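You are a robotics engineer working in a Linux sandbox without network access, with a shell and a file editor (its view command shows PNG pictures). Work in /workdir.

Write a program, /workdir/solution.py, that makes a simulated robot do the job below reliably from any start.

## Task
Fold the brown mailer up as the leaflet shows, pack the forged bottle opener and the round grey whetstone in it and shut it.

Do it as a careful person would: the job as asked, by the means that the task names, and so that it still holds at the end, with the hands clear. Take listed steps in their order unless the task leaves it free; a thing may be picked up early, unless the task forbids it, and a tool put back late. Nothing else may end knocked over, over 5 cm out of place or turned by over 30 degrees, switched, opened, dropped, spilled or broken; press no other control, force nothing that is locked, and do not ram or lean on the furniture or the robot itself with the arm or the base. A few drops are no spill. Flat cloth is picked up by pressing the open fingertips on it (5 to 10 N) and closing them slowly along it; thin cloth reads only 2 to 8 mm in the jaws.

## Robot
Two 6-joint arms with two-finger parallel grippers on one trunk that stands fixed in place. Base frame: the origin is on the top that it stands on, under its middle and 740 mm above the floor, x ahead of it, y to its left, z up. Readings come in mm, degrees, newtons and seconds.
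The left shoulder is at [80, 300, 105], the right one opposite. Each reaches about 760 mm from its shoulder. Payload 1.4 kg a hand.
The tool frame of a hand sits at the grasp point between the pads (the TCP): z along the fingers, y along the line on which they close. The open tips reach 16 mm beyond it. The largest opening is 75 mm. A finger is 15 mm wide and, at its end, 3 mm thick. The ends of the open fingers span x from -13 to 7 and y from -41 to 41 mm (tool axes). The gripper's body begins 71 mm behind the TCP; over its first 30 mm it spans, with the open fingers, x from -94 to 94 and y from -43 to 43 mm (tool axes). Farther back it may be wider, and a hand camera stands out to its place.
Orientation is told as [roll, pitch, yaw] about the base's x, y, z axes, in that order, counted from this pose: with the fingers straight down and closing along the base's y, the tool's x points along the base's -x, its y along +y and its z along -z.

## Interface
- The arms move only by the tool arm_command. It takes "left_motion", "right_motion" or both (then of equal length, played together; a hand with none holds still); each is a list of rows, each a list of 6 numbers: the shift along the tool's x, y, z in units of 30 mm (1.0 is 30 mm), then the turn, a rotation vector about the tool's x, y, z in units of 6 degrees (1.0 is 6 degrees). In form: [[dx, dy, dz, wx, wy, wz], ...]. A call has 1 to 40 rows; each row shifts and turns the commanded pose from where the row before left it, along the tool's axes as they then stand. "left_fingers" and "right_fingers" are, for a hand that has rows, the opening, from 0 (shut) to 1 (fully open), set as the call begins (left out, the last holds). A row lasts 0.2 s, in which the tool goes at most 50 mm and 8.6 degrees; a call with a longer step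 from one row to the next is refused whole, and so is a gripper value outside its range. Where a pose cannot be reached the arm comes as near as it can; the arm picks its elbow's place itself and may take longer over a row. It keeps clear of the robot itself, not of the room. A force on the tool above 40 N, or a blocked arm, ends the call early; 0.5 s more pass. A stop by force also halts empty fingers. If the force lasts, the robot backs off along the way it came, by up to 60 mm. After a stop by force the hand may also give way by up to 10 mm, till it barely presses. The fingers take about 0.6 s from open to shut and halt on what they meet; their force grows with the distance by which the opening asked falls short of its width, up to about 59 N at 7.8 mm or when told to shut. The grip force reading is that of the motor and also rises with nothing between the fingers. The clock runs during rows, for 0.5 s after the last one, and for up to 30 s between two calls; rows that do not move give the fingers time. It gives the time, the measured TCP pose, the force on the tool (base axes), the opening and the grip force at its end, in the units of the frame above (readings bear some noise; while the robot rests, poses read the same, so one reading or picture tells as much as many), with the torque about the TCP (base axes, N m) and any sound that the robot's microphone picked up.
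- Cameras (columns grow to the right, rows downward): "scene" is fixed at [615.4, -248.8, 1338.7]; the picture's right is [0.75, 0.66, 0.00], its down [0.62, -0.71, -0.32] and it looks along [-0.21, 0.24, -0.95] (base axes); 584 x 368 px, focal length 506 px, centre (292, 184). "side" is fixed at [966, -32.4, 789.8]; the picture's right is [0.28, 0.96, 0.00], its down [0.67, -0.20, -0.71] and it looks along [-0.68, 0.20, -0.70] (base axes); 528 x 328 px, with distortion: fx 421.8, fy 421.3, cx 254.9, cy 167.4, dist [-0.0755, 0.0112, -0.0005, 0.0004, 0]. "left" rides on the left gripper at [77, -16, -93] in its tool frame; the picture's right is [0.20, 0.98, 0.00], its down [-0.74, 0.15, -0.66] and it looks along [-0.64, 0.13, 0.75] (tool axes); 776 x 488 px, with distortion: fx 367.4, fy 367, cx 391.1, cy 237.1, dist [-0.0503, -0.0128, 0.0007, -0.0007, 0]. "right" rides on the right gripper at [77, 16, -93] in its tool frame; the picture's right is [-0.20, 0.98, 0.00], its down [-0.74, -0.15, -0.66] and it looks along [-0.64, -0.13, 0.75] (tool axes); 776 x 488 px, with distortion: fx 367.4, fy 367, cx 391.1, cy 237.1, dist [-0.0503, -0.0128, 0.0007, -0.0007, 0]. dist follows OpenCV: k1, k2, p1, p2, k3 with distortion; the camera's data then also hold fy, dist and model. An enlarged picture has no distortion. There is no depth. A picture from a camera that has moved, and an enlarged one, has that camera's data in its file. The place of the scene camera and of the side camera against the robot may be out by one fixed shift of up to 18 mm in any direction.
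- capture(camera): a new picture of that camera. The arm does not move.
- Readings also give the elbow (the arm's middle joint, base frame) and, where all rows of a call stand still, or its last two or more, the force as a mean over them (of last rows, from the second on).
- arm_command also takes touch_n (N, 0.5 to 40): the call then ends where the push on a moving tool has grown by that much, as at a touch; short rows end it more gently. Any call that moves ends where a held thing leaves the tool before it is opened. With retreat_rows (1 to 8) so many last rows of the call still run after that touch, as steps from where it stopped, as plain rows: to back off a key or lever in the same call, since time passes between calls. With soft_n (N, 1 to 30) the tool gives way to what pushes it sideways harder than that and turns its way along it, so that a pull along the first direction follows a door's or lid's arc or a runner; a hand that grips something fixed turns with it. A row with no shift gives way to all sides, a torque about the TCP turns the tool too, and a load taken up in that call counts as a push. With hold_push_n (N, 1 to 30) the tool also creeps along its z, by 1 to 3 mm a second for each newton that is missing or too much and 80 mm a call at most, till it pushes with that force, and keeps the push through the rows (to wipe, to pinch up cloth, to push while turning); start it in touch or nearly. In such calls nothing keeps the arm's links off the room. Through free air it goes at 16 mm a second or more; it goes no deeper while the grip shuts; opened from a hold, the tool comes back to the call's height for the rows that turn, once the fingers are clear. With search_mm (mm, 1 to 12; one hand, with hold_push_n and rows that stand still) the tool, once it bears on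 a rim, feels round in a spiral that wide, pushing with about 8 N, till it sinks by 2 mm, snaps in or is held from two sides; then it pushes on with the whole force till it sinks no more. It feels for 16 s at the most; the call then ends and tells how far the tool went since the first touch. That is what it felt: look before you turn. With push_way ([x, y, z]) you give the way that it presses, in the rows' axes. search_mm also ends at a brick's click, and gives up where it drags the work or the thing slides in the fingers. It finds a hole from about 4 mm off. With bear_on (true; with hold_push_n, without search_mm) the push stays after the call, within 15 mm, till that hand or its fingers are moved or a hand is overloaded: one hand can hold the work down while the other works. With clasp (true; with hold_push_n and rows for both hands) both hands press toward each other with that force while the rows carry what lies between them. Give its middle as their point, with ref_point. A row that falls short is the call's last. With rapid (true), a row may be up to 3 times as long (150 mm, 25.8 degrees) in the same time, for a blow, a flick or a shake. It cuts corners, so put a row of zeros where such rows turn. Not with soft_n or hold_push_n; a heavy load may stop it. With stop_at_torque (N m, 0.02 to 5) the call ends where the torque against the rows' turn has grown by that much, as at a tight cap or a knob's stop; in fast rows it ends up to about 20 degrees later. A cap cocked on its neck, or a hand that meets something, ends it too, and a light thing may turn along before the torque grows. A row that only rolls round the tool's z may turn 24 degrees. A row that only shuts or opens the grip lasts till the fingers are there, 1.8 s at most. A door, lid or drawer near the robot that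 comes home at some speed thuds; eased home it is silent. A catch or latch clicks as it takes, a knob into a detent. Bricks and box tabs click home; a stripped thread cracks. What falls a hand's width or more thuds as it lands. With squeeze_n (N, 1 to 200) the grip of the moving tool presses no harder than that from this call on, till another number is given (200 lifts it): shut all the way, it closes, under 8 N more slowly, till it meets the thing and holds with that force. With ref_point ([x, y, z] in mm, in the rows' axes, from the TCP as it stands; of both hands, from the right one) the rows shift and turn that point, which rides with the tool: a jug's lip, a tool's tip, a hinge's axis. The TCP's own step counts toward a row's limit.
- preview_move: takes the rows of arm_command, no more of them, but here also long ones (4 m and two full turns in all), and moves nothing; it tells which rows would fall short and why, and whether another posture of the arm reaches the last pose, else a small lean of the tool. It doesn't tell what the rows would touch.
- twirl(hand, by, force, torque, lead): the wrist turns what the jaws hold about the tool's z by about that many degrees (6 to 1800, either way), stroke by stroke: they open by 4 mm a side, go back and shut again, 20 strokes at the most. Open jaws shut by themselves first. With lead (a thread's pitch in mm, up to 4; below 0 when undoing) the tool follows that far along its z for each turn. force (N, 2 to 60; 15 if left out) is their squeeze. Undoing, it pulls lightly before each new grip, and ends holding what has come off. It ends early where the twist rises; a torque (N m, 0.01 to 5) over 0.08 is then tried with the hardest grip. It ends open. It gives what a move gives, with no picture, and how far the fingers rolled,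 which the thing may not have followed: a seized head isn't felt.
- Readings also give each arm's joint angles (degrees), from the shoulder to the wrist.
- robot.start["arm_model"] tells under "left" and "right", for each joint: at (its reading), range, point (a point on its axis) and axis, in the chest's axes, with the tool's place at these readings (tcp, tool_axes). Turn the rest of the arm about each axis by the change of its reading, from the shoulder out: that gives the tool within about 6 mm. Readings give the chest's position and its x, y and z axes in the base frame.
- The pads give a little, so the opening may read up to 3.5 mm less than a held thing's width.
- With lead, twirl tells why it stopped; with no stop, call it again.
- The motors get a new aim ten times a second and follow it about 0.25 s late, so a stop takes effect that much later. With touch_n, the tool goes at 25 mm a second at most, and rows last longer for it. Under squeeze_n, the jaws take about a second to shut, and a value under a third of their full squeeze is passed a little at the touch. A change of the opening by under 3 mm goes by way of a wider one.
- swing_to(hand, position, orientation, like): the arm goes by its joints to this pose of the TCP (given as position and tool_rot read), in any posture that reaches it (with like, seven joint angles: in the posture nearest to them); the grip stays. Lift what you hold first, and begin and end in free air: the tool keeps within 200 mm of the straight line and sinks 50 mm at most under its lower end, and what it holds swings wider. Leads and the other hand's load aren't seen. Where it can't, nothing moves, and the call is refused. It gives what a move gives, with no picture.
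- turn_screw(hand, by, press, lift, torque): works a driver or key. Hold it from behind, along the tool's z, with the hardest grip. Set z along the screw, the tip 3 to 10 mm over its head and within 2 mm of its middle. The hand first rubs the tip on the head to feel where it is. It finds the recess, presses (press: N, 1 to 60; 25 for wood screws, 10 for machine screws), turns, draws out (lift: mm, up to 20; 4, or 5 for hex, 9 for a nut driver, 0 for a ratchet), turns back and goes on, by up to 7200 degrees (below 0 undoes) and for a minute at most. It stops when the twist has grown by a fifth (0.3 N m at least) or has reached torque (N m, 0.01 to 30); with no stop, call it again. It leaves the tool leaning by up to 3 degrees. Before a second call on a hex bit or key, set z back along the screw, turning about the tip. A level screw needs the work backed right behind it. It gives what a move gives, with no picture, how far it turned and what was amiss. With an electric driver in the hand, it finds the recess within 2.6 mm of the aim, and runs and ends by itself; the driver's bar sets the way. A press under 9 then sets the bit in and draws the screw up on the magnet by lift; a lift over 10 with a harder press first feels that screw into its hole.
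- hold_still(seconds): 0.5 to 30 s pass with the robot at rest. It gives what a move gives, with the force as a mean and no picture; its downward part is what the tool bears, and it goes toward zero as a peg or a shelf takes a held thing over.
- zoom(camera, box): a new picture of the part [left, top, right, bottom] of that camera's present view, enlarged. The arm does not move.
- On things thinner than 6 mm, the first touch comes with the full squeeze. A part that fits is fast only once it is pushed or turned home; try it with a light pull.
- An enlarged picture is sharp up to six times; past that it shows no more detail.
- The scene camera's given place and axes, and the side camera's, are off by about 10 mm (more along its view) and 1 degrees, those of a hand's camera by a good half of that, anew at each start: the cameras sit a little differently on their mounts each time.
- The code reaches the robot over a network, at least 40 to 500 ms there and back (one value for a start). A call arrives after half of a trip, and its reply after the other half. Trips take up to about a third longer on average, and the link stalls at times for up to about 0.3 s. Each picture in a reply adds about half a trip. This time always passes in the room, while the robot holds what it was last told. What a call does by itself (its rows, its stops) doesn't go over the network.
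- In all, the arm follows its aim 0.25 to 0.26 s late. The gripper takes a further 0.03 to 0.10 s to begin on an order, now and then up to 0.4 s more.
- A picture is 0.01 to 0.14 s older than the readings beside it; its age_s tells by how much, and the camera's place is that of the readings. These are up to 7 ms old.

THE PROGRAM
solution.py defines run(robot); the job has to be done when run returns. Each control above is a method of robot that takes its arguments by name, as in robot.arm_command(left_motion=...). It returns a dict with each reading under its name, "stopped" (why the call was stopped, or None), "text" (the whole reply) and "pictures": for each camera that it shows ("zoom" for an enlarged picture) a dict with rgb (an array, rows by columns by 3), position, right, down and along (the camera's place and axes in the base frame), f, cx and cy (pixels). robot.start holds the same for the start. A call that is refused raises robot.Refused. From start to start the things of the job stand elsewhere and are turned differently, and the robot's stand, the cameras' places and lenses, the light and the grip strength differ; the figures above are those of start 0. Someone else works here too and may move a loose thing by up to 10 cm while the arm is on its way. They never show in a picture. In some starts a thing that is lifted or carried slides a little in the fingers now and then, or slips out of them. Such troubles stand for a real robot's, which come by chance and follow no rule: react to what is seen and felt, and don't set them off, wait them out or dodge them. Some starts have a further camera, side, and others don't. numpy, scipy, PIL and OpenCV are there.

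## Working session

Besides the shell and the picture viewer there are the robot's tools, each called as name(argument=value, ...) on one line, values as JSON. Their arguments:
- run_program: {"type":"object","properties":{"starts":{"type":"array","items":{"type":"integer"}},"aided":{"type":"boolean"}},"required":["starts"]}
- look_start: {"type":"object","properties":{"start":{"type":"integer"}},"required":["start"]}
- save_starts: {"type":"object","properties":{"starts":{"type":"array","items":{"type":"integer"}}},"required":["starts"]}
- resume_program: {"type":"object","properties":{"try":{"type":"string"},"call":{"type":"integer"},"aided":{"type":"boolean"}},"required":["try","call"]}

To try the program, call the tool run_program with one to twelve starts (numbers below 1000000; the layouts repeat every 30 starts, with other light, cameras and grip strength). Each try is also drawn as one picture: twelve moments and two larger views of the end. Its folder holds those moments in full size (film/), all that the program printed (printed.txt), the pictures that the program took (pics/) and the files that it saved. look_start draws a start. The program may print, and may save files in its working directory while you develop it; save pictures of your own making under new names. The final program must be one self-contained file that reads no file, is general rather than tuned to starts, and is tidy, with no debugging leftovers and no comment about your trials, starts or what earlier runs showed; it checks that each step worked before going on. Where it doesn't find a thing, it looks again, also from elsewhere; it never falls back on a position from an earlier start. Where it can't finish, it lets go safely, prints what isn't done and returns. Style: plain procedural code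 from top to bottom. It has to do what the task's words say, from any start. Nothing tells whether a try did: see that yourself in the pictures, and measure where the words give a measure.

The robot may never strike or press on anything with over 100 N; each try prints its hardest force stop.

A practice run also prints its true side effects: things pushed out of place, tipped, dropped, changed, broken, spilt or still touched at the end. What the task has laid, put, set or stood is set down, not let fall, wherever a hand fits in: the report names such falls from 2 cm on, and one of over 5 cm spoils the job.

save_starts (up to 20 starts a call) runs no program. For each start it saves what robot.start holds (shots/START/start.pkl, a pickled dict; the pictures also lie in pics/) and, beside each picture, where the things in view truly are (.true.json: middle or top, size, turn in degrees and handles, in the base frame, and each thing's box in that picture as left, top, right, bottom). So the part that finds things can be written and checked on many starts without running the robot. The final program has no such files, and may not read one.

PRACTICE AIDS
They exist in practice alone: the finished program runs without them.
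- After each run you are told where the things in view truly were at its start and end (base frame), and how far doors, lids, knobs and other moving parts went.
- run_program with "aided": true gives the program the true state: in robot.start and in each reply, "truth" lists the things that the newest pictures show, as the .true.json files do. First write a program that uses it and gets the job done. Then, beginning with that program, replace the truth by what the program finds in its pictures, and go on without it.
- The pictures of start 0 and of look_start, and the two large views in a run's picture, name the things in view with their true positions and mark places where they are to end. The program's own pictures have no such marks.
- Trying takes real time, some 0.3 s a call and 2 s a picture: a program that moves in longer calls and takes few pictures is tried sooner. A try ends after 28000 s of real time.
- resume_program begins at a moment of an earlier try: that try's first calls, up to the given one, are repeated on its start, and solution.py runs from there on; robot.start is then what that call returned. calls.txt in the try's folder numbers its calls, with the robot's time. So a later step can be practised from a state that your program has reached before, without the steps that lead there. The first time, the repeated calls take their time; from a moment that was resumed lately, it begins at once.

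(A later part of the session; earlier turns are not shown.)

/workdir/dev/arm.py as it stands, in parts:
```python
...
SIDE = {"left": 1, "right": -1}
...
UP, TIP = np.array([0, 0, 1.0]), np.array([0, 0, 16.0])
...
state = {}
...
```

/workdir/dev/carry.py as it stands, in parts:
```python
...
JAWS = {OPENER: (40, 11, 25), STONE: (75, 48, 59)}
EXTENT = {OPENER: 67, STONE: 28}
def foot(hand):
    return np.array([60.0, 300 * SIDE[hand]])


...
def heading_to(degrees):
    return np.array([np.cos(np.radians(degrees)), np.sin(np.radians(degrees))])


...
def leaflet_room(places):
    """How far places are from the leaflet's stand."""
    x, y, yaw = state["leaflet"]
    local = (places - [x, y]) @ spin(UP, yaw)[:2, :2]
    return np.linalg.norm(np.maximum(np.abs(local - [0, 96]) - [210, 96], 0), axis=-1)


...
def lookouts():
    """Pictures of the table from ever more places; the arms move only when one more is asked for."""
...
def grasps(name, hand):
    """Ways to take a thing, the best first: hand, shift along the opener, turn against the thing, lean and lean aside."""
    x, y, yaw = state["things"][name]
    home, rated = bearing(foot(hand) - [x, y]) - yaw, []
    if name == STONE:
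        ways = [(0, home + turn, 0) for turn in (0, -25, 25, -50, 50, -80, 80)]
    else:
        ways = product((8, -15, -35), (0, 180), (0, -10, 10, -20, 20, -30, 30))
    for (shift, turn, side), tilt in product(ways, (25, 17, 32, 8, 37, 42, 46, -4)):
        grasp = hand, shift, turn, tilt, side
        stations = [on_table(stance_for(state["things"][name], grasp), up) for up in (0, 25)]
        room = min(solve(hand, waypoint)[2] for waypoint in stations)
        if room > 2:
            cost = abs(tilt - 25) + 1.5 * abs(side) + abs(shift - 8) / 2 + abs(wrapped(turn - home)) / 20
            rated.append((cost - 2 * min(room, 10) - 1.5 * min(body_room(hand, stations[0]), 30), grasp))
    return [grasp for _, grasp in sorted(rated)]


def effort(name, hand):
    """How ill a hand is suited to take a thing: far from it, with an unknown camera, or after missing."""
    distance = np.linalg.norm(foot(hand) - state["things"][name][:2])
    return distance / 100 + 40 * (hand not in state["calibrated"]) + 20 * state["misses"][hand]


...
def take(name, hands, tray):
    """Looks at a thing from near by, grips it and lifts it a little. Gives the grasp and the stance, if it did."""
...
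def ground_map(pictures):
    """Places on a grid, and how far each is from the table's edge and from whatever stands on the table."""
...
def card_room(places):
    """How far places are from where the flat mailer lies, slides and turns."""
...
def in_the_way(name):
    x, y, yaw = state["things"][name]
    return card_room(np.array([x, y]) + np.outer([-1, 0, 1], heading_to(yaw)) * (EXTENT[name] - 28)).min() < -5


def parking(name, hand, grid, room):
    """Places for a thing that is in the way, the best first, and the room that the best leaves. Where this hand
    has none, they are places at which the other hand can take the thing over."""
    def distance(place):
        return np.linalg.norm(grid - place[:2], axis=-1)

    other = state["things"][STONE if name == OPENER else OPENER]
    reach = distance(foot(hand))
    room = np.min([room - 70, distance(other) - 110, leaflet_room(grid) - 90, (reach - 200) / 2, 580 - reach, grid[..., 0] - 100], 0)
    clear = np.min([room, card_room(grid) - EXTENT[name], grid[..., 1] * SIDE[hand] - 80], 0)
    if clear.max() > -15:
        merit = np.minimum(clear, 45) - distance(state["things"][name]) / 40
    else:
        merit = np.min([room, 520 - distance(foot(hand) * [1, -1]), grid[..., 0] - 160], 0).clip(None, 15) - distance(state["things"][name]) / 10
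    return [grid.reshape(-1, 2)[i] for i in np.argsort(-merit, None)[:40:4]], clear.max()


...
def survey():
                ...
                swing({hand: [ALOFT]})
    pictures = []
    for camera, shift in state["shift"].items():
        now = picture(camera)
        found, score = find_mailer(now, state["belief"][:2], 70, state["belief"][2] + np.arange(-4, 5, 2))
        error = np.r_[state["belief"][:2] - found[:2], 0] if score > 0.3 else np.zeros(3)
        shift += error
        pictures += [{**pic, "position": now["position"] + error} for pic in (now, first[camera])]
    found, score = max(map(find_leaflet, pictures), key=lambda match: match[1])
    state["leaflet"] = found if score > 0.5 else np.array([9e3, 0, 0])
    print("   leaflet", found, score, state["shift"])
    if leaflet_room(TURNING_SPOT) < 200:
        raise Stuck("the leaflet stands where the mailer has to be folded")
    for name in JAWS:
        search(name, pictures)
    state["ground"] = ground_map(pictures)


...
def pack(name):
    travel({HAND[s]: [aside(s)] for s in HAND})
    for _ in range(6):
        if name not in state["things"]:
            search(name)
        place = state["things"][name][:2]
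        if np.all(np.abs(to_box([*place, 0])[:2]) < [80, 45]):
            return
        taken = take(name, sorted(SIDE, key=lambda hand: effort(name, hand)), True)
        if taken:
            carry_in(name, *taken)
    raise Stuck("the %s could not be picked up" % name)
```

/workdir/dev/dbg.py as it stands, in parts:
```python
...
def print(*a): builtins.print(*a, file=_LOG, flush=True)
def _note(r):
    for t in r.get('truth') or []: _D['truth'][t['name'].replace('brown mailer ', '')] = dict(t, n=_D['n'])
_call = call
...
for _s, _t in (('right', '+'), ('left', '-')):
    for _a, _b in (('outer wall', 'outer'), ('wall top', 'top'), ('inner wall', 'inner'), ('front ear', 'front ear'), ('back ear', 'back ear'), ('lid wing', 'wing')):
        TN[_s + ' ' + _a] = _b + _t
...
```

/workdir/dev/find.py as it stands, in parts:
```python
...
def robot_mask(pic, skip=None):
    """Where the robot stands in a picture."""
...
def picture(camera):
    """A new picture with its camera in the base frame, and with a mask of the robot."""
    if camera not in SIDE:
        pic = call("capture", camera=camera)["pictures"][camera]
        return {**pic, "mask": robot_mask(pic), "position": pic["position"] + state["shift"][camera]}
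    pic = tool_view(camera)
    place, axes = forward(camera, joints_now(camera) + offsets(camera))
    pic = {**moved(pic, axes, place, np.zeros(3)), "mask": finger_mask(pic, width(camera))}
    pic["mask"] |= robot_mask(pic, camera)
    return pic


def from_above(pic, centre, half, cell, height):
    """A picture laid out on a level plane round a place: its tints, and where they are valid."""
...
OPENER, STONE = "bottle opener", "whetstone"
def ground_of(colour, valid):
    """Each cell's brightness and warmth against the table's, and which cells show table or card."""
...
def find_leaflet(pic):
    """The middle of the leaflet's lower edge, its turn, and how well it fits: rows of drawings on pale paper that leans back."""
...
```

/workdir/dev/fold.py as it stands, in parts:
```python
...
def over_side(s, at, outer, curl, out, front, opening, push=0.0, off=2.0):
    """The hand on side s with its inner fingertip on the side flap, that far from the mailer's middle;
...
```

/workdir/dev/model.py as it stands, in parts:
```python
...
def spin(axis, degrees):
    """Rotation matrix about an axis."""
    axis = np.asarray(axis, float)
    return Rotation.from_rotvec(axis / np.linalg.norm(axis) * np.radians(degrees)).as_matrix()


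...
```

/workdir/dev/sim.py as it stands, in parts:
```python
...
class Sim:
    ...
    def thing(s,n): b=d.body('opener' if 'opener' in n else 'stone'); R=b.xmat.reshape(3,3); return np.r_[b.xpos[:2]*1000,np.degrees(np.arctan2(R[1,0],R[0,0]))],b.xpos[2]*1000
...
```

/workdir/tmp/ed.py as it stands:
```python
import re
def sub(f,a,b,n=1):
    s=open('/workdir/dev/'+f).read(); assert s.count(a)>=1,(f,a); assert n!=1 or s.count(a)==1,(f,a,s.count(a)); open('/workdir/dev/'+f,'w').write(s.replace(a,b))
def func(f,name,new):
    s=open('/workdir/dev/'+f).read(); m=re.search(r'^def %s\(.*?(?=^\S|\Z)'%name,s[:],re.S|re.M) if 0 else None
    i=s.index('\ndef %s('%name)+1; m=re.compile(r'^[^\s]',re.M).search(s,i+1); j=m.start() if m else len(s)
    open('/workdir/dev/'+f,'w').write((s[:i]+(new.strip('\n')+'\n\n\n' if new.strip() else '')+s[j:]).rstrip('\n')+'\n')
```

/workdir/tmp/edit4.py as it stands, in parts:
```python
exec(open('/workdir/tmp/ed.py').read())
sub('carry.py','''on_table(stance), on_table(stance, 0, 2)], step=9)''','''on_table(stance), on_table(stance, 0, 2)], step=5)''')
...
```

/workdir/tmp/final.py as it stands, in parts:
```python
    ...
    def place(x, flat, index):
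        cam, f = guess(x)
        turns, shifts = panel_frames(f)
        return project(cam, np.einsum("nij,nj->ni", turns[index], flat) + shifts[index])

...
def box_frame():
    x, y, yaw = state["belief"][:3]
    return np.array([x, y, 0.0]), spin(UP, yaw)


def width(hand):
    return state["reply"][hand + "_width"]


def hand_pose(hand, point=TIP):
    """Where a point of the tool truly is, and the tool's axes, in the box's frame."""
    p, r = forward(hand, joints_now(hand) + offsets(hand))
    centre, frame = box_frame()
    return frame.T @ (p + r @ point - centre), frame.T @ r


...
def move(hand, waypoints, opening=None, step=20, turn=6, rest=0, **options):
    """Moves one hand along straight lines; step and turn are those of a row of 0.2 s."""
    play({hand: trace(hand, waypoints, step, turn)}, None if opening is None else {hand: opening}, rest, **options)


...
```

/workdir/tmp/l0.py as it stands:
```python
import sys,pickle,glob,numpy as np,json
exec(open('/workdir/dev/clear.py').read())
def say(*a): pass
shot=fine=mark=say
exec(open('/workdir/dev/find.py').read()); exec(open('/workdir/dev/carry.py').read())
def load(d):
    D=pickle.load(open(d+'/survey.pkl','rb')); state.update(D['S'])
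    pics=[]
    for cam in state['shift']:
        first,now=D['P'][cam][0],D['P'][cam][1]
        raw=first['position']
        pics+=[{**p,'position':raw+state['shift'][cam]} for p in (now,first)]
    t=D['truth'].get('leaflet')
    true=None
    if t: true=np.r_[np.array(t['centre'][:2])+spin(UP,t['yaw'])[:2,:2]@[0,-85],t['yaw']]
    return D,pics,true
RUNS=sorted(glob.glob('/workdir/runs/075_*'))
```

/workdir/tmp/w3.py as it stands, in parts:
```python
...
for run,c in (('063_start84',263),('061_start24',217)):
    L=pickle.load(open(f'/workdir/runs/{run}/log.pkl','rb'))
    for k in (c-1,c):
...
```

```bash
cd /workdir; cat > tmp/x.py <<'E'
exec(open('/workdir/tmp/ed.py').read())
func('find.py','find_leaflet','''def find_leaflet(pictures):
    """The middle of the leaflet's lower edge, its turn, and how well it fits: rows of drawings on pale paper that
    leans back and faces the first picture's camera."""
    cell, reach, pad, centre, marks = 10.0, 80, 28, np.array([200.0, 0]), []
    drawings, margins = [(x, -1.3) for x in (-150, -120, -15, 15, 120, 150)], [(x, 2) for x in (-200, -68, 68, 200)]
    line, beyond = range(-180, 181, 60), [(-232, -1.5), (232, -1.5)]
    rows = [(-22, [(x, -1.5) for x in line])] + [(up, drawings + margins + beyond) for up in (42, 133, 218)]
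    steps = np.arange(-reach - pad, reach + pad + 1) * cell
    for up, row in rows + [(up, [(x, 0.5) for x in line] + beyond) for up in (8, 90, 176)]:
        paper = seen = 0
        for pic in pictures:
            colour, valid = from_above(pic, centre, steps[-1], cell, max(up, 0) * 0.89)
            near = valid & (np.hypot(steps, steps[:, None]) < 420)
            light, warmth = ground_of(colour, near if near.sum() > 300 else valid)
            paper = paper + np.clip(np.minimum(4 * light - 30 * warmth - 1.2, 10 * light + 7), -1, 1) * valid
            seen = seen + valid
        marks += [(weight * paper / (seen + 0.3), [x, up * (0.45 if up > 0 else 1), 0]) for x, weight in row]
    grid, best = centre + np.stack(np.meshgrid(steps[pad:-pad], steps[pad:-pad]), -1), (None, 0.0)
    sight = pictures[0]["position"] - np.dstack([grid, np.zeros(grid.shape[:2])])
    for yaw in range(0, 360, 4):
        shifts = [pad + np.round(spin(UP, yaw)[:2] @ point / cell).astype(int) for _, point in marks]
        scores = sum(paper[j:j + len(grid), i:i + len(grid)] for (paper, _), (i, j) in zip(marks, shifts)) / 88
        scores *= sight @ spin(UP, yaw) @ [0, -0.89, 0.45] > 0.2 * np.linalg.norm(sight, axis=-1)
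        best = max(best, (np.r_[grid.reshape(-1, 2)[scores.argmax()], yaw], scores.max()), key=lambda match: match[1])
    return best
''')
sub('find.py','''return {**pic, "mask": robot_mask(pic), "position": pic["position"] + state["shift"][camera]}''','''return {**pic, "mask": robot_mask(pic), "position": pic["position"] + state["shift"][camera], "fixed": True}''')
sub('carry.py','''    found, score = max(map(find_leaflet, pictures), key=lambda match: match[1])
    state["leaflet"] = found if score > 0.5 else''','''    pictures += lookouts()
    found, score = find_leaflet([pic for pic in pictures if "fixed" in pic])
    state["leaflet"] = found if score > 0.38 else''')
sub('carry.py','''    x, y, yaw = state["things"][name]
    return card_room(np.array([x, y]) + np.outer([-1, 0, 1], heading_to(yaw)) * (EXTENT[name] - 28)).min() < -5''','''    """Whether a thing lies where the mailer passes, or between the arms' feet, where the tray would bar the way to it."""
    x, y, yaw = state["things"][name]
    ends = np.array([x, y]) + np.outer([-1, 0, 1], heading_to(yaw)) * (EXTENT[name] - 28)
    return card_room(ends).min() < -5 or x < 200 and abs(y) < 220''')
sub('carry.py','''        taken = take(name, sorted(SIDE, key=lambda hand: effort(name, hand)), True)''','''        taken = take(name, ["left" if place[1] > 0 else "right"], True)''')
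E
python3 tmp/x.py; cat > tmp/l6.py <<'E'
exec(open('/workdir/tmp/l0.py').read())
for d in RUNS:
    D,pics,true=load(d)
    F=pics+[p for p in D['L'] if p['rgb'].shape[1]<700]
    f,s=find_leaflet(F); state['leaflet']=f
    G=ground_map(pics+D['L']); out=[]
    for name in JAWS:
        if in_the_way(name):
            out+=[name[:2],state['things'][name][:2]]+['%s %s/%d'%(h[0],p[0][0].astype(int),p[1]) for h in SIDE for p in [parking(name,h,*G)]]
    print(d[-4:],f,'%.2f'%s,*out)
E
python3 tmp/l6.py; sed -n '/^def hold_flap/,$p' dev/fold.py | head -5; grep -n "^def " dev/fold.py | tr '\n' ' '
```

```text
t112 [330. 480.  28.] 0.79 bo [ 192. -100.] l [580 480]/21 r [ 190 -100]/-48
t136 [-90. 290.  76.] 0.74 bo [ 196. -196.] l [250 530]/10 r [ 270 -340]/6
t140 [300. 500.  48.] 0.83 bo [  20. -148.] l [500 510]/61 r [ 180 -100]/-48
t147 [-150.  330.   92.] 0.67 bo [ 208. -108.] l [210 550]/70 r [ 280 -330]/11
t152 [400. 480.  32.] 0.84 bo [ 116. -108.] l [150 710]/67 r [ 180 -100]/-48
rt21 [-110.   50.   80.] 0.75 wh [168. 128.] l [260 290]/0 r [ 210 -550]/80
rt60 [340. 430.  28.] 0.76 bo [  68. -116.] l [590 420]/36 r [ 180 -100]/-42
rt64 [-130.    0.   84.] 0.71 wh [ 28. 108.] l [280 390]/15 r [ 150 -600]/55
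rt74 [470. 550.  56.] 0.85 bo [ 68. -44.] l [530 380]/57 r [180 -40]/-48
rt77 [-110.  250.   80.] 0.72
rt82 [330. 480.  28.] 0.83 bo [ 188. -108.] l [580 480]/23 r [ 190 -110]/-48
rt86 [-130.   60.   84.] 0.77
def hold_flap(s):
    """The hand on side s lets go of the ears and presses the flat side flap on the table."""
    hand, place, axes = HAND[s], np.array([142.0 * s, 0, CARD]), posed(s, 25, 0, 0)
    lift(hand, by=30)
    move(hand, [pose(place + 65 * UP, axes)], 0)
3:def porch(s, camera=45): 8:def withdraw(s, shift, *way, end=True): 16:def hold(s, place, axes, force=16, way=(), up=70, loose=None, opening=0, slant=(0, 0, 0)): 25:def behind_front(angle, out, push=0.0, away=0.0, up=0.0, opening=40, x=25): 35:def grasp_front(): 55:def cranked(back, roll, press=0.0, drive=0.0, away=0.0): 67:def raise_front(): 81:def hold_floor(**options): 86:def raise_back(): 104:def raise_walls(): 128:def fold_ear(s, wall): 148:def fold_ears(s): 157:def on_wall(s, tip=0.0, press=0.0, away=0.0): 165:def grasp_wall(s, least, aside=0): 183:def let_go_wall(s, *angles): 192:def follow(hand, x): 197:def press_ears(s): 233:def over_side(s, at, outer, curl, out, front, opening, push=0.0, off=2.0): 243:def lift_flat_side(s): 257:def lift_creased_side(s): 265:def raise_side(s): 283:def roll_side(s): 317:def hold_flap(s): 325:def square_side(s): 335:def close_side(s): 
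```

```bash
cd /workdir; cat > tmp/x.py <<'E'
exec(open('/workdir/tmp/ed.py').read())
sub('carry.py','''    other = state["things"][STONE if name == OPENER else OPENER]
    reach = distance(foot(hand))
    room = np.min([room - 70, distance(other) - 110, leaflet_room(grid) - 90, (reach - 200) / 2, 580 - reach, grid[..., 0] - 100], 0)
''','''    thing, other = state["things"][name], state["things"][STONE if name == OPENER else OPENER]
    reach = distance(foot(hand))
    passage = np.min([leaflet_room(thing[:2] + t * (grid - thing[:2])) for t in np.linspace(0.3, 1, 12)], 0)
    room = np.min([room - 70, distance(other) - 110, passage - 90, (reach - 200) / 2, 580 - reach, grid[..., 0] - 100], 0)
''')
sub('carry.py','''np.minimum(clear, 45) - distance(state["things"][name]) / 40''','''np.minimum(clear, 45) - distance(thing) / 40''')
sub('carry.py','''.clip(None, 15) - distance(state["things"][name]) / 10''','''.clip(None, 15) - distance(thing) / 10''')
E
python3 tmp/x.py; python3 tmp/l6.py | cut -c1-5,30-; sed -n '192,357p' dev/fold.py
```

```text
t112  [ 192. -100.] l [580 480]/21 r [ 190 -100]/-48
t136  [ 196. -196.] l [250 530]/10 r [ 270 -340]/6
t140  [  20. -148.] l [500 510]/61 r [ 180 -100]/-48
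t147  bo [ 208. -108.] l [210 550]/70 r [ 280 -330]/11
t152  [ 116. -108.] l [590 470]/19 r [ 180 -100]/-48
rt21  wh [168. 128.] l [260 290]/0 r [ 210 -550]/80
rt60  [  68. -116.] l [590 420]/36 r [ 180 -100]/-42
rt64  wh [ 28. 108.] l [280 390]/15 r [ 150 -600]/55
rt74  [ 68. -44.] l [530 360]/36 r [180 -40]/-48
rt77 
rt82  [ 188. -108.] l [580 480]/23 r [ 190 -110]/-48
rt86 
def follow(hand, x):
    """The mailer has gone along its length with this hand, which is at x on it."""
    state["belief"][:2] += (hand_pose(hand)[0][0] - x) * box_frame()[1][:2, 0]


def press_ears(s):
    """Presses both ears on side s down with the two fingertips, which holds the front and back walls upright.
    Meanwhile the other hand lets its flap up a little, so that the ears on that side get under it."""
    hand, other, ears = HAND[s], HAND[-s], {"front ear" + TAG[s]: -1, "back ear" + TAG[s]: 1}
    loose = {"front": 4, "back": 3, **dict.fromkeys(ears, 8)}
    place, axes = hand_pose(other)
    easing = [(state["goal"][other], state["extra"][other])] + trace(other, [pose(place + [-4 * s, 0, 18], axes)], 6, 6)

    def astride(walls, up=0.0, force=0.0):
        front, back = (on_panel(name, walls, 132.2 * s, 99.4 * sy, -CARD / 2)[0] for name, sy in ears.items())
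        across = unit(back - front)
        axes = pointing(np.cross(across, np.cross(posed(s, 25, 0, 0)[:, 2], across)), s * np.cross(across, UP))
        lead = 2.5 * Y if walls else -3 * s * X
        return pose((front + back) / 2 + up * UP + lead, axes, push=-force * UP), np.linalg.norm(back - front) - 3

    for _ in range(3):
        for up in (50, 14):
            waypoint, opening = astride({}, up)
            move(hand, [waypoint], opening)
            doubt(2, 1)
            look(hand, loose)
        waypoint, opening = astride({})
        move(hand, [astride({}, 5)[0], waypoint, astride({}, 0, 5)[0]], opening, step=5); say("landed", hand)
        play({other: easing}); say("eased", hand, other)
        for t in (0.5, 1):
            waypoint, opening = astride({name: fold(name) + t * (goal - fold(name)) for name, goal in zip(loose, (93, 93, 90, 90))}, 0, 7)
            move(hand, [waypoint], opening, step=3, squeeze_n=8); say("pressed", hand)
        play({other: easing[::-1]}); say("caught again", hand, other)
        _, behind, above = hand_pose(hand)[0] - hand_goal(hand)
        if abs(behind + 2.5) < 7 and above > -5:
            state["folds"].update(front=90, back=90)
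            return
        lift(hand, by=45)
    raise Stuck("the fingers slid off the ears")


def over_side(s, at, outer, curl, out, front, opening, push=0.0, off=2.0):
    """The hand on side s with its inner fingertip on the side flap, that far from the mailer's middle;
    with an opening below zero it is the outer fingertip."""
    tag, top = TAG[s], min(curl * 0.5, 60)
    folds = {"outer" + tag: outer, "top" + tag: top, "inner" + tag: curl - top}
    place, panel = on_panel(("outer" if at < 160 else "inner") + tag, folds, at * s, -5, off)
    axes = posed(s, out, -front, 90)
    return pose(place, axes, TIP + Y * np.sign(-s * axes[0, 1]) * opening / 2, push * panel[:, 2])


def lift_flat_side(s):
    """One hand tips the mailer, so that the other gets a finger under the side flap and raises it. Gives the way over the top."""
    hand, holder = HAND[s], HAND[-s]
    start, before = over_side(s, 153, 33, 0, 50, 0, 24), hand_pose(holder)[0][0]
    move(holder, [on_wall(-s, tip=23)], turn=4); say("tipped", holder)
    move(hand, [pose([215 * s, -5, 45], *start[1:3]), start], step=15); shot("under", (0, -500, 200))
    move(holder, [on_wall(-s), on_wall(-s, press=16)], turn=4); say("lowered", hand, holder); shot("lowered", (0, -500, 200))
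    follow(holder, before)
    rows = ((153, 48, 0, 48, 2), (153, 62, 0, 45, 5), (153, 76, 0, 42, 8))
    move(hand, [over_side(s, *row, 24, 1.5) for row in rows], step=8); say("raised", hand); shot("raised", (0, -500, 200))
    rows = ((170, 80, 6, 38, 11), (184, 88, 22, 34, 14), (194, 92, 46, 32, 16), (194, 94, 70, 28, 21), (194, 94, 96, 26, 26))
    return [over_side(s, *row, 60, 1.2) for row in rows] + [over_side(s, 194, 92, 102, 24, 27, 48, 1.5)]


def lift_creased_side(s):
    """Raises a side flap that is curled already, with the outer finger. Gives the way over the top."""
    move(HAND[-s], [on_wall(-s, press=16)])
    way = [over_side(s, 138, 50, 0, 50, 4, -72, off=14)] + [over_side(s, 138, outer, 0, 48, 8, -72, 1) for outer in (52, 64, 76)]
    move(HAND[s], [pose([200 * s, -5, 45], *way[0][1:3]), *way], 72, step=9); say("raised", HAND[s]); shot("raised", (0, -500, 200))
    return [over_side(s, 138, 91, 0, *row, 1.5) for row in ((48, 10, -60), (38, 18, -60), (30, 25, -60), (28, 27, -48))]


def raise_side(s):
    """One hand holds the front wall, while the other sweeps the side flap up and over the ears and keeps it there."""
    hand, holder = HAND[s], HAND[-s]
    grasp_wall(-s, 77 if s == 1 else 83, -s * 30)
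    move(hand, [pose([250 * s, 5, 80], posed(s, 42, 0, 90))], 24, step=25, turn=8)
    look(hand, {"back": 5}); say("shifted", hand, holder)
    *way, last = lift_creased_side(s) if fold("top" + TAG[s]) + fold("inner" + TAG[s]) > 50 else lift_flat_side(s)
    state["folds"]["front"] = 92
    move(holder, [on_wall(-s, press=16)])
    move(hand, way, 60, step=9); say("over", hand, holder); shot("over", (0, -500, 200))
    if s * (hand_pose(hand)[0] - hand_goal(hand))[0] > 14:
        raise Stuck("the finger did not get under the side flap")
    move(hand, [last], 48, step=8); say("caught", hand, holder)
    let_go_wall(-s, 83)
    state["folds"].update({name + TAG[s]: angle for name, angle in (("outer", 88), ("top", 70), ("inner", 32), ("front ear", 90), ("back ear", 90))})
    shot("caught", (200, -500, 200)); mark("over" + TAG[s])


def roll_side(s):
    """Pinches the inner side wall down over the ears. Rolling the shut fingers outward lifts its tabs
    over the floor; rolling them inward drives the tabs into their slots."""
    hand, tag = HAND[s], TAG[s]

    def rolled(out, force=0.0, outward=0.0):
        return pose(place + outward * s * X, posed(s, out, -27, 90), push=-force * UP)

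    for curl, out, opening in ((116, 19, 41), (132, 8, 35), (146, -4, 30), (152, -13, 27)):
        move(hand, [over_side(s, 192, 90, curl, out, 27, opening, off=0)], opening, step=8, rest=1, squeeze_n=30); say("pinch", hand); fine(tag)
        follow(hand, hand_goal(hand)[0])
    place = hand_pose(hand)[0] + 3 * s * X + 2 * UP
    move(hand, [rolled(-13)], 0, rest=2); say("shut", hand); fine(tag)
    for again in range(3):
        if again == 1 and s == 1:
            hold_flap(-s)
        for out in (-7, -2, 3, 8, 13):
            move(hand, [rolled(out, 8 * bool(again))], turn=1); say("roll", hand); fine(tag)
            if width(hand) < 9.7:
                break
        if width(hand) < 7.5:
            raise Stuck("the side wall is not between the fingers")
        place = place if again else hand_pose(hand)[0]
        for out, outward in ((-9, 0), (-13, 0), (-17, 3), (-21, 6), (-25, 8), (-29, 10)):
            move(hand, [rolled(out, 8, outward)], turn=1); say("back", hand); fine(tag)
            if state["clicks"] > 1:
                break
        if state["clicks"]:
            break
        move(hand, [rolled(-9, 8)], turn=2)
    move(hand, [rolled(-8)], 26, rest=1, squeeze_n=200); say("opened", hand); fine(tag)
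    follow(hand, 95.5 * s + hand_pose(hand)[0][0] - place[0])


def hold_flap(s):
    """The hand on side s lets go of the ears and presses the flat side flap on the table."""
    hand, place, axes = HAND[s], np.array([142.0 * s, 0, CARD]), posed(s, 25, 0, 0)
    lift(hand, by=30)
    move(hand, [pose(place + 65 * UP, axes)], 0)
    bear_down({hand: (place, axes)}, 16); say("flap held", hand, HAND[-s])


def square_side(s):
    """Presses the top of a locked side wall level."""
    hand, axes = HAND[s], posed(s, 0, -27, 90)
    move(hand, [pose([94 * s, -5, 76], axes)], step=10)
    for x in (94 * s, 91.5 * s):
        move(hand, [pose([x, -5, 71], axes)], 0, rest=2)
        move(hand, [pose([x, -5, 62], axes, push=-force * UP) for force in (0, 6, 11, 15)], step=4); say("home", hand); fine(TAG[s])
        lift(hand, by=8)


def close_side(s):
    """Folds a side flap up, over the ears and down, till its two tabs click into the floor."""
    if s in state["locked"]:
        return
    raise_side(s)
    kept = state["belief"][:3].copy()
    if s == 1:
        press_ears(-s)
    else:
        hold(-s, [-95 * s, -18, 62], posed(-s, 43, -16, 90), 12, up=50)
    state["belief"][:3] = kept
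    state["clicks"] = 0
    mark("pressed" + TAG[s])
    roll_side(s)
    square_side(s)
    if not state["clicks"]:
        raise Stuck("the side wall's tabs did not click")
    state["locked"].add(s)
    state["folds"].update({name + TAG[s]: 90 for name in ("outer", "top", "inner", "front ear", "back ear")}, front=84, back=85)
    withdraw(s, [15 * s, -10, 40])
    withdraw(-s, [-10 * s, 0, 40])
    doubt(5, 2)
    see(HAND[s], {"front": 6, "back": 6}); say("side"); shot("side", (0, -500, 300)); fine(TAG[s])
```

```bash
cd /workdir; cat tmp/s3.py; python3 tmp/s3.py 074 070 2>&1 | cut -c1-170
```

```text
import sys,glob,re
for a in sys.argv[1:]:
  for d in sorted(glob.glob(f'/workdir/runs/{a}_*')):
    L=open(d+'/log.txt').read().split('\n'); out={'+':[], '-':[]}; done=set()
    for l in L:
        m=re.match(r'(caught again|caught|pinch|shut) #(\d+) t\d+ (.*)',l)
        if not m: continue
        h=re.findall(r'([LR]) \[ *(-?\d+) +(-?\d+) +(-?\d+)\] w(\d+)',m[3])
        h=h[-1] if m[1]=='caught again' else h[0]; t='+' if h[0]=='R' else '-'
        if t in done or (m[1]=='caught' and t=='+'): continue
        g=lambda k:(re.findall(r' ~?%s=(-?\d+)'%re.escape(k),l) or ['?'])[0]
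        f=(re.findall(r' front=(\d+)',l) or [''])[0]
        out[t].append('%s/%s%s(%d,%s)'%(g('top'+t),g('inner'+t),'f'+f if f else '',abs(int(h[1])),h[3]))
        if m[1]=='shut': done.add(t)
    print(d[-3:],' '.join(out['+']),' || ',' '.join(x.split('(')[0] for x in out['-'][:6]))
140 77/28(78,53) 84/32(79,49) 88/44f90(85,45) 98/44f90(89,43) 98/52f90(94,44) 87/76f90(93,52)  ||  98/10f90 98/11 99/28 99/43 99/56 84/80
141 87/22(84,52) 86/24(80,52) 92/30(84,48) 98/38(90,44) 99/48(94,45) 97/62(94,52)  ||  92/12f90 92/13 92/31 92/47 91/60 80/86
144 81/18(83,50) 88/18(83,49) 89/24(87,49) 84/44(90,46) 96/41f88(90,44) 98/61(95,50)  ||  
146 80/28f82(82,53) 81/31f83(79,52) 89/36f83(85,48) 90/50f83(91,46) 91/64f84(95,45) 78/89f84(93,53)  ||  85/10f91 88/13 90/20 91/34 91/47 82/83
147 87/23(83,50) 86/26(77,51) 95/27f86(83,47) 99/37f86(90,44) 99/52f86(95,44) 80/86(94,53)  ||  98/12f91 98/14 98/29 98/47 99/61 74/96
148 80/31f84(81,51) 82/38f84(81,48) 92/34f84(85,47) 94/48f85(91,45) 95/63f85(96,44) 72/99f84(93,54)  ||  97/12f91 98/10 98/24 98/45 99/55 80/85
152 88/22(81,53) 86/25(78,55) 88/32(82,51) 99/34(88,46) 98/44(94,46) 97/61(95,54)  ||  94/11f90 94/10 95/16 95/34 94/49 91/70
165 79/34(80,53) 76/40(77,53) 87/42f85(84,48) 95/48f85(90,44) 96/61f85(95,44) 72/99f85(93,55)  ||  96/11f91 98/13 98/27 98/46 99/61 69/106
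166 76/29(82,52) 83/31f85(79,51) 94/32f85(85,47) 95/42f85(90,44) 96/56f85(95,44) 78/89f85(94,52)  ||  98/11f91 98/10 98/25 98/44 99/59 90/72
169 85/17(79,54) 89/21(77,52) 89/29f86(84,50) 98/36f86(90,47) 98/47f86(94,46) 96/64f86(95,52)  ||  96/11f91 98/10 99/20 98/40 98/53 82/83
120 84/22(80,55) 84/23(76,56) 91/27f84(82,50) 93/43f84(91,46) 95/55f85(95,44) 76/92(93,56)  ||  98/11f90 98/15 99/28 98/44 98/58 75/93
121 81/29(82,53) 84/32f87(77,53) 88/38f87(84,48) 96/44f87(90,44) 99/58f87(96,44) 75/94f87(93,54)  ||  99/12f91 98/15 99/50 98/48 98/62 72/99
123 84/19(85,54) 83/22(77,54) 86/28f83(79,52) 89/46f83(91,46) 90/60f84(95,45) 71/100(94,52)  ||  97/10f91 98/9 98/23 98/44 97/53 79/87
125 85/25(81,50) 87/26f84(77,51) 92/32f84(85,46) 93/47f84(91,43) 93/60f84(95,42) 72/100f84(94,51)  ||  96/9f91 98/10 98/22 98/41 98/54 82/83
128 83/22(82,49) 88/24(78,49) 83/40f86(85,45) 99/36f86(88,42) 99/48f86(95,41) 94/66f86(93,45)  ||  98/11f91 98/11 98/22 99/41 99/55 86/78
130 85/21(82,53) 87/24(79,54) 90/28(83,52) 99/33(90,48) 93/56f88(93,45) 79/88(94,52)  ||  97/9f91 96/14 98/24 98/42 98/58 77/90
132 77/32(80,53) 75/44(80,51) 74/56(85,48) 84/60(90,45) 86/70(95,44) 68/112(95,51)  ||  
133 89/19(85,54) 89/21(77,56) 86/29(80,53) 98/39(92,46) 98/54(95,45) 74/96(93,54)  ||  97/10f91 98/13 98/21 98/42 99/54 87/76
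136   ||  
138 84/25(82,52) 84/27(79,53) 91/32(84,48) 95/42f85(90,44) 95/56f85(95,43) 74/95(95,51)  ||  97/12f90 98/14 98/29 98/44 99/58 85/78
t69 82/32(81,52) 82/34(79,53) 81/46f85(84,50) 95/47f85(89,45) 96/54f85(93,45) 80/86f85(94,55)  ||  99/11f91 98/13 99/26 99/46 99/61 73/98
t97 88/20(82,52) 86/25(78,53) 87/38f87(84,48) 98/38f87(89,44) 99/54f87(95,44) 78/89(93,53)  ||  99/12f91 98/17 98/31 98/51 86/73 69/111
```

```bash
cd /workdir; cat > tmp/s4.py <<'E'
import sys,glob,re,pickle,numpy as np
exec(open('/workdir/dev/clear.py').read())
for a in sys.argv[1:]:
  for d in sorted(glob.glob(f'/workdir/runs/{a}_*')):
    T=open(d+'/log.txt').read(); L={l[0]:l for l in pickle.load(open(d+'/log.pkl','rb'))}
    for hand,t,s in (('right','+',1),):
      ns=[int(n) for n in re.findall(r'(?:pinch|shut) #(\d+) t\d+ '+hand[0].upper(),T)][:5]
      if len(ns)<5: continue
      out=[]
      for n in ns[2:]:
        tr={}
        for k in range(n-6,n+1):
            for x in L[k][2].get('truth') or []: tr[x['name'].replace('brown mailer ','')]=x
        state.update(L[n][3]); b=tr['brown mailer']; p=hand_pose(hand)[0]
        w=box_frame()[0]+box_frame()[1]@p; q=spin(UP,b['yaw']).T@(w-[*b['centre'][:2],0])
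        out.append('%.0f/%.0f/%.0f x%.0f z%.0f w%.0f'%(*[tr[hand+' '+k]['now'] for k in('outer wall','wall top','inner wall')],q[0]*s,q[2],width(hand)))
      print(d[-3:],' | '.join(out),'tilt',b['tilt'],'bz',b['centre'][2], 'ears',[round(tr[hand+' '+k]['now']) for k in('front ear','back ear') if hand+' '+k in tr])
E
python3 tmp/s4.py 074 070 2>&1 | cut -c1-150; grep -n -A22 "^PANELS\|^def cut\|^CARD" dev/model.py | sed -n 1,48p
```

```text
140 90/98/44 x83 z43 w30 | 89/98/52 x87 z44 w30 | 90/87/76 x89 z52 w19 tilt 2 bz 5.0 ears [90, 90]
141 89/98/38 x80 z44 w30 | 90/99/48 x84 z45 w27 | 90/97/62 x87 z52 w18 tilt 2 bz 4.0 ears [90, 90]
144 86/84/44 x80 z46 w30 | 90/96/41 x80 z44 w27 | 90/98/61 x84 z50 w16 tilt 2 bz 4.0 ears [90, 90]
146 89/90/50 x84 z46 w30 | 90/91/64 x89 z45 w26 | 90/78/89 x91 z53 w17 tilt 2 bz 5.0 ears [90, 90]
147 90/99/37 x75 z44 w30 | 90/99/52 x80 z44 w27 | 90/80/86 x82 z53 w17 tilt 2 bz 5.0 ears [90, 90]
148 90/94/48 x83 z45 w30 | 90/95/63 x89 z44 w27 | 90/72/99 x91 z54 w16 tilt 2 bz 5.0 ears [92, 93]
152 90/99/34 x75 z46 w30 | 90/98/44 x78 z46 w30 | 90/97/61 x82 z54 w18 tilt 2 bz 5.0 ears [90, 90]
165 90/95/48 x74 z44 w30 | 90/96/61 x79 z44 w27 | 91/72/99 x80 z55 w16 tilt 3 bz 7.0 ears [92, 94]
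166 89/95/42 x81 z44 w33 | 90/96/56 x85 z44 w27 | 90/78/89 x88 z52 w17 tilt 2 bz 5.0 ears [91, 90]
169 90/98/36 x76 z47 w28 | 90/98/47 x79 z46 w27 | 90/96/64 x83 z52 w18 tilt 1 bz 4.0 ears [90, 90]
120 90/93/43 x76 z46 w30 | 90/95/55 x80 z44 w27 | 90/76/92 x82 z56 w15 tilt 3 bz 6.0 ears [90, 90]
121 90/96/44 x79 z44 w30 | 90/99/58 x85 z44 w26 | 90/75/94 x88 z54 w16 tilt 2 bz 5.0 ears [90, 90]
123 90/89/46 x78 z46 w30 | 90/90/60 x83 z45 w27 | 91/71/100 x87 z52 w14 tilt 2 bz 4.0 ears [92, 93]
125 89/93/47 x88 z43 w30 | 90/93/60 x93 z42 w27 | 90/72/100 x96 z51 w15 tilt 2 bz 5.0 ears [91, 92]
128 90/99/36 x82 z42 w30 | 90/99/48 x86 z41 w27 | 90/94/66 x89 z45 w19 tilt 1 bz 3.0 ears [90, 90]
130 88/99/33 x86 z48 w30 | 90/93/56 x89 z45 w27 | 90/79/88 x92 z52 w16 tilt 2 bz 4.0 ears [90, 90]
132 89/84/60 x88 z45 w30 | 89/86/70 x92 z44 w27 | 90/68/112 x97 z51 w12 tilt 2 bz 4.0 ears [90, 90]
133 89/98/39 x81 z46 w30 | 89/98/54 x86 z45 w26 | 90/74/96 x88 z54 w15 tilt 2 bz 5.0 ears [90, 90]
138 90/95/42 x81 z44 w30 | 90/95/56 x85 z43 w27 | 90/74/95 x90 z51 w15 tilt 2 bz 5.0 ears [91, 92]
t69 90/95/47 x79 z45 w28 | 90/96/54 x83 z45 w31 | 90/80/86 x85 z55 w17 tilt 2 bz 5.0 ears [90, 90]
t97 88/98/38 x82 z44 w33 | 90/99/54 x87 z44 w26 | 90/78/89 x90 z53 w16 tilt 2 bz 5.0 ears [90, 90]
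29:CARD = 3.0
30:PANELS = {
31-    "base": (None, (0, 0), (0, 1), mirrored([(98.3, -52.5), (98.3, 52.5)])),
32-    "front": ("base", (0, -52.5), (0, -1), mirrored([(95.2, -111.1), (95.2, -52.5)])),
33-    "back": ("base", (0, 52.5), (0, 1), mirrored([(95.2, 52.5), (95.2, 111.4)])),
34-    "lid": ("back", (0, 111.4), (0, 1), mirrored([(87.6, 111.4), (87.6, 213.3)])),
35-    "tuck": ("lid", (0, 213.3), (0, 1), mirrored(
36-        [(82.4, 213.3), (82.4, 245), (80.4, 254), (74.5, 261.5), (61.5, 265.5)])),
37-}
38-EAR = [(95.2, 55.5), (139.7, 55.8), (142.9, 58.9), (142.9, 93.2), (118.2, 107.5), (95.2, 109)]
39-for tag, sx in (("+", 1), ("-", -1)):
40-    for name, parent, crease, outline in (
41-            ("front ear", "front", 95.2, [(x, -y) for x, y in reversed(EAR)]),
42-            ("back ear", "back", 95.2, EAR),
43-            ("outer", "base", 98.3, [(98.3, -53.4), (157.4, -53.5), (157.4, 53.5), (98.3, 53.4)]),
44-            ("top", "outer" + tag, 157.4, [(157.4, -49.6), (164.1, -49.3), (164.1, 49.3), (157.4, 49.6)]),
45-            ("inner", "top" + tag, 164.1, [(164.1, -49.3), (220.5, -46.5), (220.5, 46.5), (164.1, 49.3)]),
46-            ("wing", "lid", 87.6, [(87.6, 114), (96.5, 115.3), (111.4, 124.2), (124.8, 138.6),
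47-                                   (136.6, 157.1), (136.7, 188.3), (87.6, 206.1)])):
48-        PANELS[name + tag] = (parent, (sx * crease, 0), (sx, 0), [(sx * x, y) for x, y in outline][::sx])
49-NAMES = list(PANELS)
50-SLOTS = [[(sx * 89.2, sy * 16.5), (sx * 94, sy * 16.5), (sx * 94, sy * 38.5), (sx * 89.2, sy * 38.5)][::-sx * sy]
51-         for sx in (1, -1) for sy in (1, -1)]
52-NOTCH = [(-10.8 * np.cos(a), -111.1 + 10.8 * np.sin(a)) for a in np.linspace(0.1, np.pi - 0.1, 6)]
```

```bash
cd /workdir; cat > tmp/x.py <<'E'
exec(open('/workdir/tmp/ed.py').read())
sub('fold.py','''    for curl, out, opening in ((116, 19, 41), (132, 8, 35), (146, -4, 30), (152, -13, 27)):
        move(hand, [over_side(s, 192, 90, curl, out, 27, opening, off=0)]''','''    for at, curl, out, opening in ((192, 116, 19, 41), (194, 132, 8, 37), (197, 146, -4, 33), (200, 155, -13, 29)):
        move(hand, [over_side(s, at, 90, curl, out, 27, opening, off=0)]''')
sub('fold.py','''place = hand_pose(hand)[0] + 3 * s * X + 2 * UP''','''place = hand_pose(hand)[0] + 3 * s * X + 6 * UP''')
E
python3 tmp/x.py; cat dev/e37.py; grep -n "MARK pressed+" runs/074_start{144,141,152}/log.txt; python3 dev/build.py e37 074_start144:209
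```

```text
def trial():
    s=1; state['clicks']=0
    try:
        if _D['n'] < 205:
            kept = state["belief"][:3].copy(); press_ears(-s); state["belief"][:3] = kept
        roll_side(s); square_side(s); print('clicks',state['clicks']); withdraw(s, [15 * s, -10, 40]); withdraw(-s, [-10 * s, 0, 40]); doubt(5, 2); see(HAND[s], {"front": 6, "back": 6}); say("side"); fine('+')
    except Stuck as t: print('Trouble',t)
runs/074_start144/log.txt:132:MARK pressed+ 209
runs/074_start144/log.txt:228:MARK pressed+ 296
runs/074_start144/log.txt:295:MARK pressed+ 399
runs/074_start141/log.txt:134:MARK pressed+ 214
runs/074_start152/log.txt:139:MARK pressed+ 214
074_start144 call 209 arm_command
```

resume_program(try="074_start144", call=209, aided=true)

```text
start 144: the program ran to its end; ended at 465 s after 19 calls; force stops 0; side effects: none; picture: runs/076_start144/film.png
truly, at the start (base frame, mm): brown mailer middle [369.0, 148.0, 2.0], turned 116.0 degrees; forged bottle opener middle [166.0, -114.0, 9.0], turned 142.0 degrees; brown mailer inside top [365.0, 146.0, 3.0], turned 116.0 degrees; round grey whetstone middle [588.0, 267.0, 9.0], turned -44.0 degrees; brown mailer right front ear middle [391.0, 289.0, 2.0], turned to -0.0 degrees (shut 90.0, open 0.0); brown mailer right outer wall middle [314.0, 263.0, 2.0], turned to -0.0 degrees (shut 90.0, open 0.0); brown mailer right wall top middle [299.0, 293.0, 2.0], turned to 0.0 degrees (shut 90.0, open 0.0); brown mailer right inner wall middle [285.0, 322.0, 2.0], turned to 0.0 degrees (shut 90.0, open 0.0); brown mailer front wall middle [443.0, 183.0, 2.0], turned to -0.0 degrees (shut 90.0, open 0.0); brown mailer right back ear middle [245.0, 219.0, 2.0], turned to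 0.0 degrees (shut 90.0, open 0.0); brown mailer back wall middle [295.0, 112.0, 2.0], turned to -0.0 degrees (shut 90.0, open 0.0); brown mailer left front ear middle [493.0, 77.0, 2.0], turned to -0.0 degrees (shut 90.0, open 0.0); brown mailer right lid wing middle [175.0, 175.0, 2.0], turned to 0.0 degrees (shut 90.0, open 0.0); brown mailer left outer wall middle [425.0, 33.0, 2.0], turned to -0.0 degrees (shut 90.0, open 0.0); brown mailer lid middle [223.0, 78.0, 2.0], turned to -0.0 degrees (shut 90.0, open 0.0); brown mailer left inner wall middle [453.0, -26.0, 2.0], turned to -0.0 degrees (shut 90.0, open 0.0)
truly, at the end (base frame, mm): brown mailer middle [257.0, 37.0, 2.0], turned -94.0 degrees; forged bottle opener middle [470.0, 391.0, 9.0], turned -167.0 degrees; brown mailer inside top [261.0, 36.0, 3.0], turned -94.0 degrees; round grey whetstone middle [588.0, 267.0, 9.0], turned -44.0 degrees; brown mailer right lid wing middle [299.0, -76.0, 112.0], turned to -1.3 degrees (shut 90.0, open 0.0); brown mailer left inner wall middle [272.0, 229.0, 10.0], turned to 1.1 degrees (shut 90.0, open 0.0); brown mailer left lid wing middle [315.0, 141.0, 112.0], turned to 0.3 degrees (shut 90.0, open 0.0); brown mailer right wall top middle [249.0, -58.0, 61.0], turned to 86.5 degrees (shut 90.0, open 0.0); brown mailer left wall top middle [269.0, 197.0, 6.0], turned to 1.1 degrees (shut 90.0, open 0.0); brown mailer right outer wall middle [249.0, -62.0, 31.0], turned to 89.5 degrees (shut 90.0, open 0.0); brown mailer left outer wall middle [267.0, 164.0, 4.0], turned to 4.3 degrees (shut 90.0, open 0.0); brown mailer left front ear middle [234.0, 137.0, 30.0], turned to 81.6 degrees (shut 90.0, open 0.0); brown mailer right inner wall middle [250.0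, -55.0, 32.0], turned to 92.8 degrees (shut 90.0, open 0.0); brown mailer right front ear middle [219.0, -56.0, 31.0], turned to 89.4 degrees (shut 90.0, open 0.0); brown mailer right back ear middle [278.0, -61.0, 29.0], turned to 89.5 degrees (shut 90.0, open 0.0); brown mailer left back ear middle [294.0, 134.0, 29.0], turned to 77.4 degrees (shut 90.0, open 0.0)
truly, parts that move: brown mailer right front ear turns from 90 (shut) to 0 (open) degrees: -0 at the start, -5.7 to 144.9 on the way, 89.4 at the end; brown mailer right outer wall turns from 90 (shut) to 0 (open) degrees: -0 at the start, -2.8 to 90.4 on the way, 89.5 at the end; brown mailer right wall top turns from 90 (shut) to 0 (open) degrees: 0 at the start, 0 to 97.5 on the way, 86.5 at the end; brown mailer right inner wall turns from 90 (shut) to 0 (open) degrees: 0 at the start, 0 to 111.6 on the way, 92.8 at the end; brown mailer front wall turns from 90 (shut) to 0 (open) degrees: -0 at the start, -2.8 to 137.5 on the way, 87.8 at the end; brown mailer right back ear turns from 90 (shut) to 0 (open) degrees: 0 at the start, -1.1 to 145 on the way, 89.5 at the end; brown mailer back wall turns from 90 (shut) to 0 (open) degrees: -0 at the start, -0.2 to 138.3 on the way, 91.3 at the end; brown mailer left front ear turns from 90 (shut) to 0 (open) degrees: -0 at the start, -5.7 to 146.9 on the way, 81.6 at the end
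```

```bash
cd /workdir; grep -v "^MARK" runs/076*/log.txt | sed -E 's/\| box \[([^]]*)\] ([0-9.]+ [0-9]+).*/\1 \2/; s/ +/ /g' | cut -c1-110 | paste - - | head -30
```

```text
pinch #210 t435 R [83 -2 49] w42 off [-4 2 2] 259 36 -93 2.0 0	 outer=82.7 top=87.8 inner=17.7 grip 0.0 41.6
pinch #211 t436 R [86 -2 47] w38 off [-1 2 5] 259 36 -93 2.0 0	 outer=84.1 top=87.5 inner=26.3 grip 0.2 37.8
pinch #212 t438 R [90 -2 44] w34 off [0 3 5] 259 36 -93 2.0 0	 outer=86.1 top=82.0 inner=47.6 grip 1.0 33.6
pinch #213 t439 R [92 -2 40] w29 off [2 3 5] 259 36 -93 2.0 0	 outer=88.6 top=97.5 inner=46.1 grip 1.7 28.7
shut #214 t440 R [92 -3 51] w16 off [-1 -1 5] 258 36 -93 6.0 3	 outer=90.4 top=91.5 inner=70.3 grip 26.5 16.4
roll #215 t442 R [94 -3 49] w9 off [1 0 3] 258 36 -93 5.0 2	 outer=90.4 top=68.4 inner=111.6 grip 30.0 9.3
back #216 t444 R [96 -6 43] w10 off [ 1 -3 -7] 258 36 -94 2.0 0	 outer=90.4 top=74.8 inner=105.4 grip 32.9 10.4
 REMARK 217 ['heard: click, click']	back #217 t446 R [95 -8 43] w11 off [ 1 -5 -7] 257 36 -94 2.0 0
 outer=90.4 top=80.9 inner=99.5 grip 32.3 11.2	opened #218 t447 R [95 -3 48] w26 off [ 1 -1 -1] 257 36 -94 2.0 0
 outer=89.6 top=80.7 inner=98.5 grip 0.0 26.4	home #221 t452 R [98 -8 58] w0 off [ 4 -3 -4] 257 36 -94 2.0 0
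 outer=89.6 top=80.7 inner=98.5 grip 37.5 0.0	home #224 t457 R [94 -7 58] w0 off [ 2 -2 -4] 257 36 -94 2.0 0
 outer=90.3 top=87.6 inner=92.9 grip 38.3 0.0	clicks 2
 look right 228 good 632 0.70 chg [-0.2 -0.1 1.4 2.5 4.5 4.8] box [251. 48.1 -91.4] dq [ 2.3 0.6 -0.5 -2. 0.1 	side #228 t464 257 37 -94 2.0 0
 outer=89.5 top=86.5 inner=92.8 grip 37.2 0.0	
```

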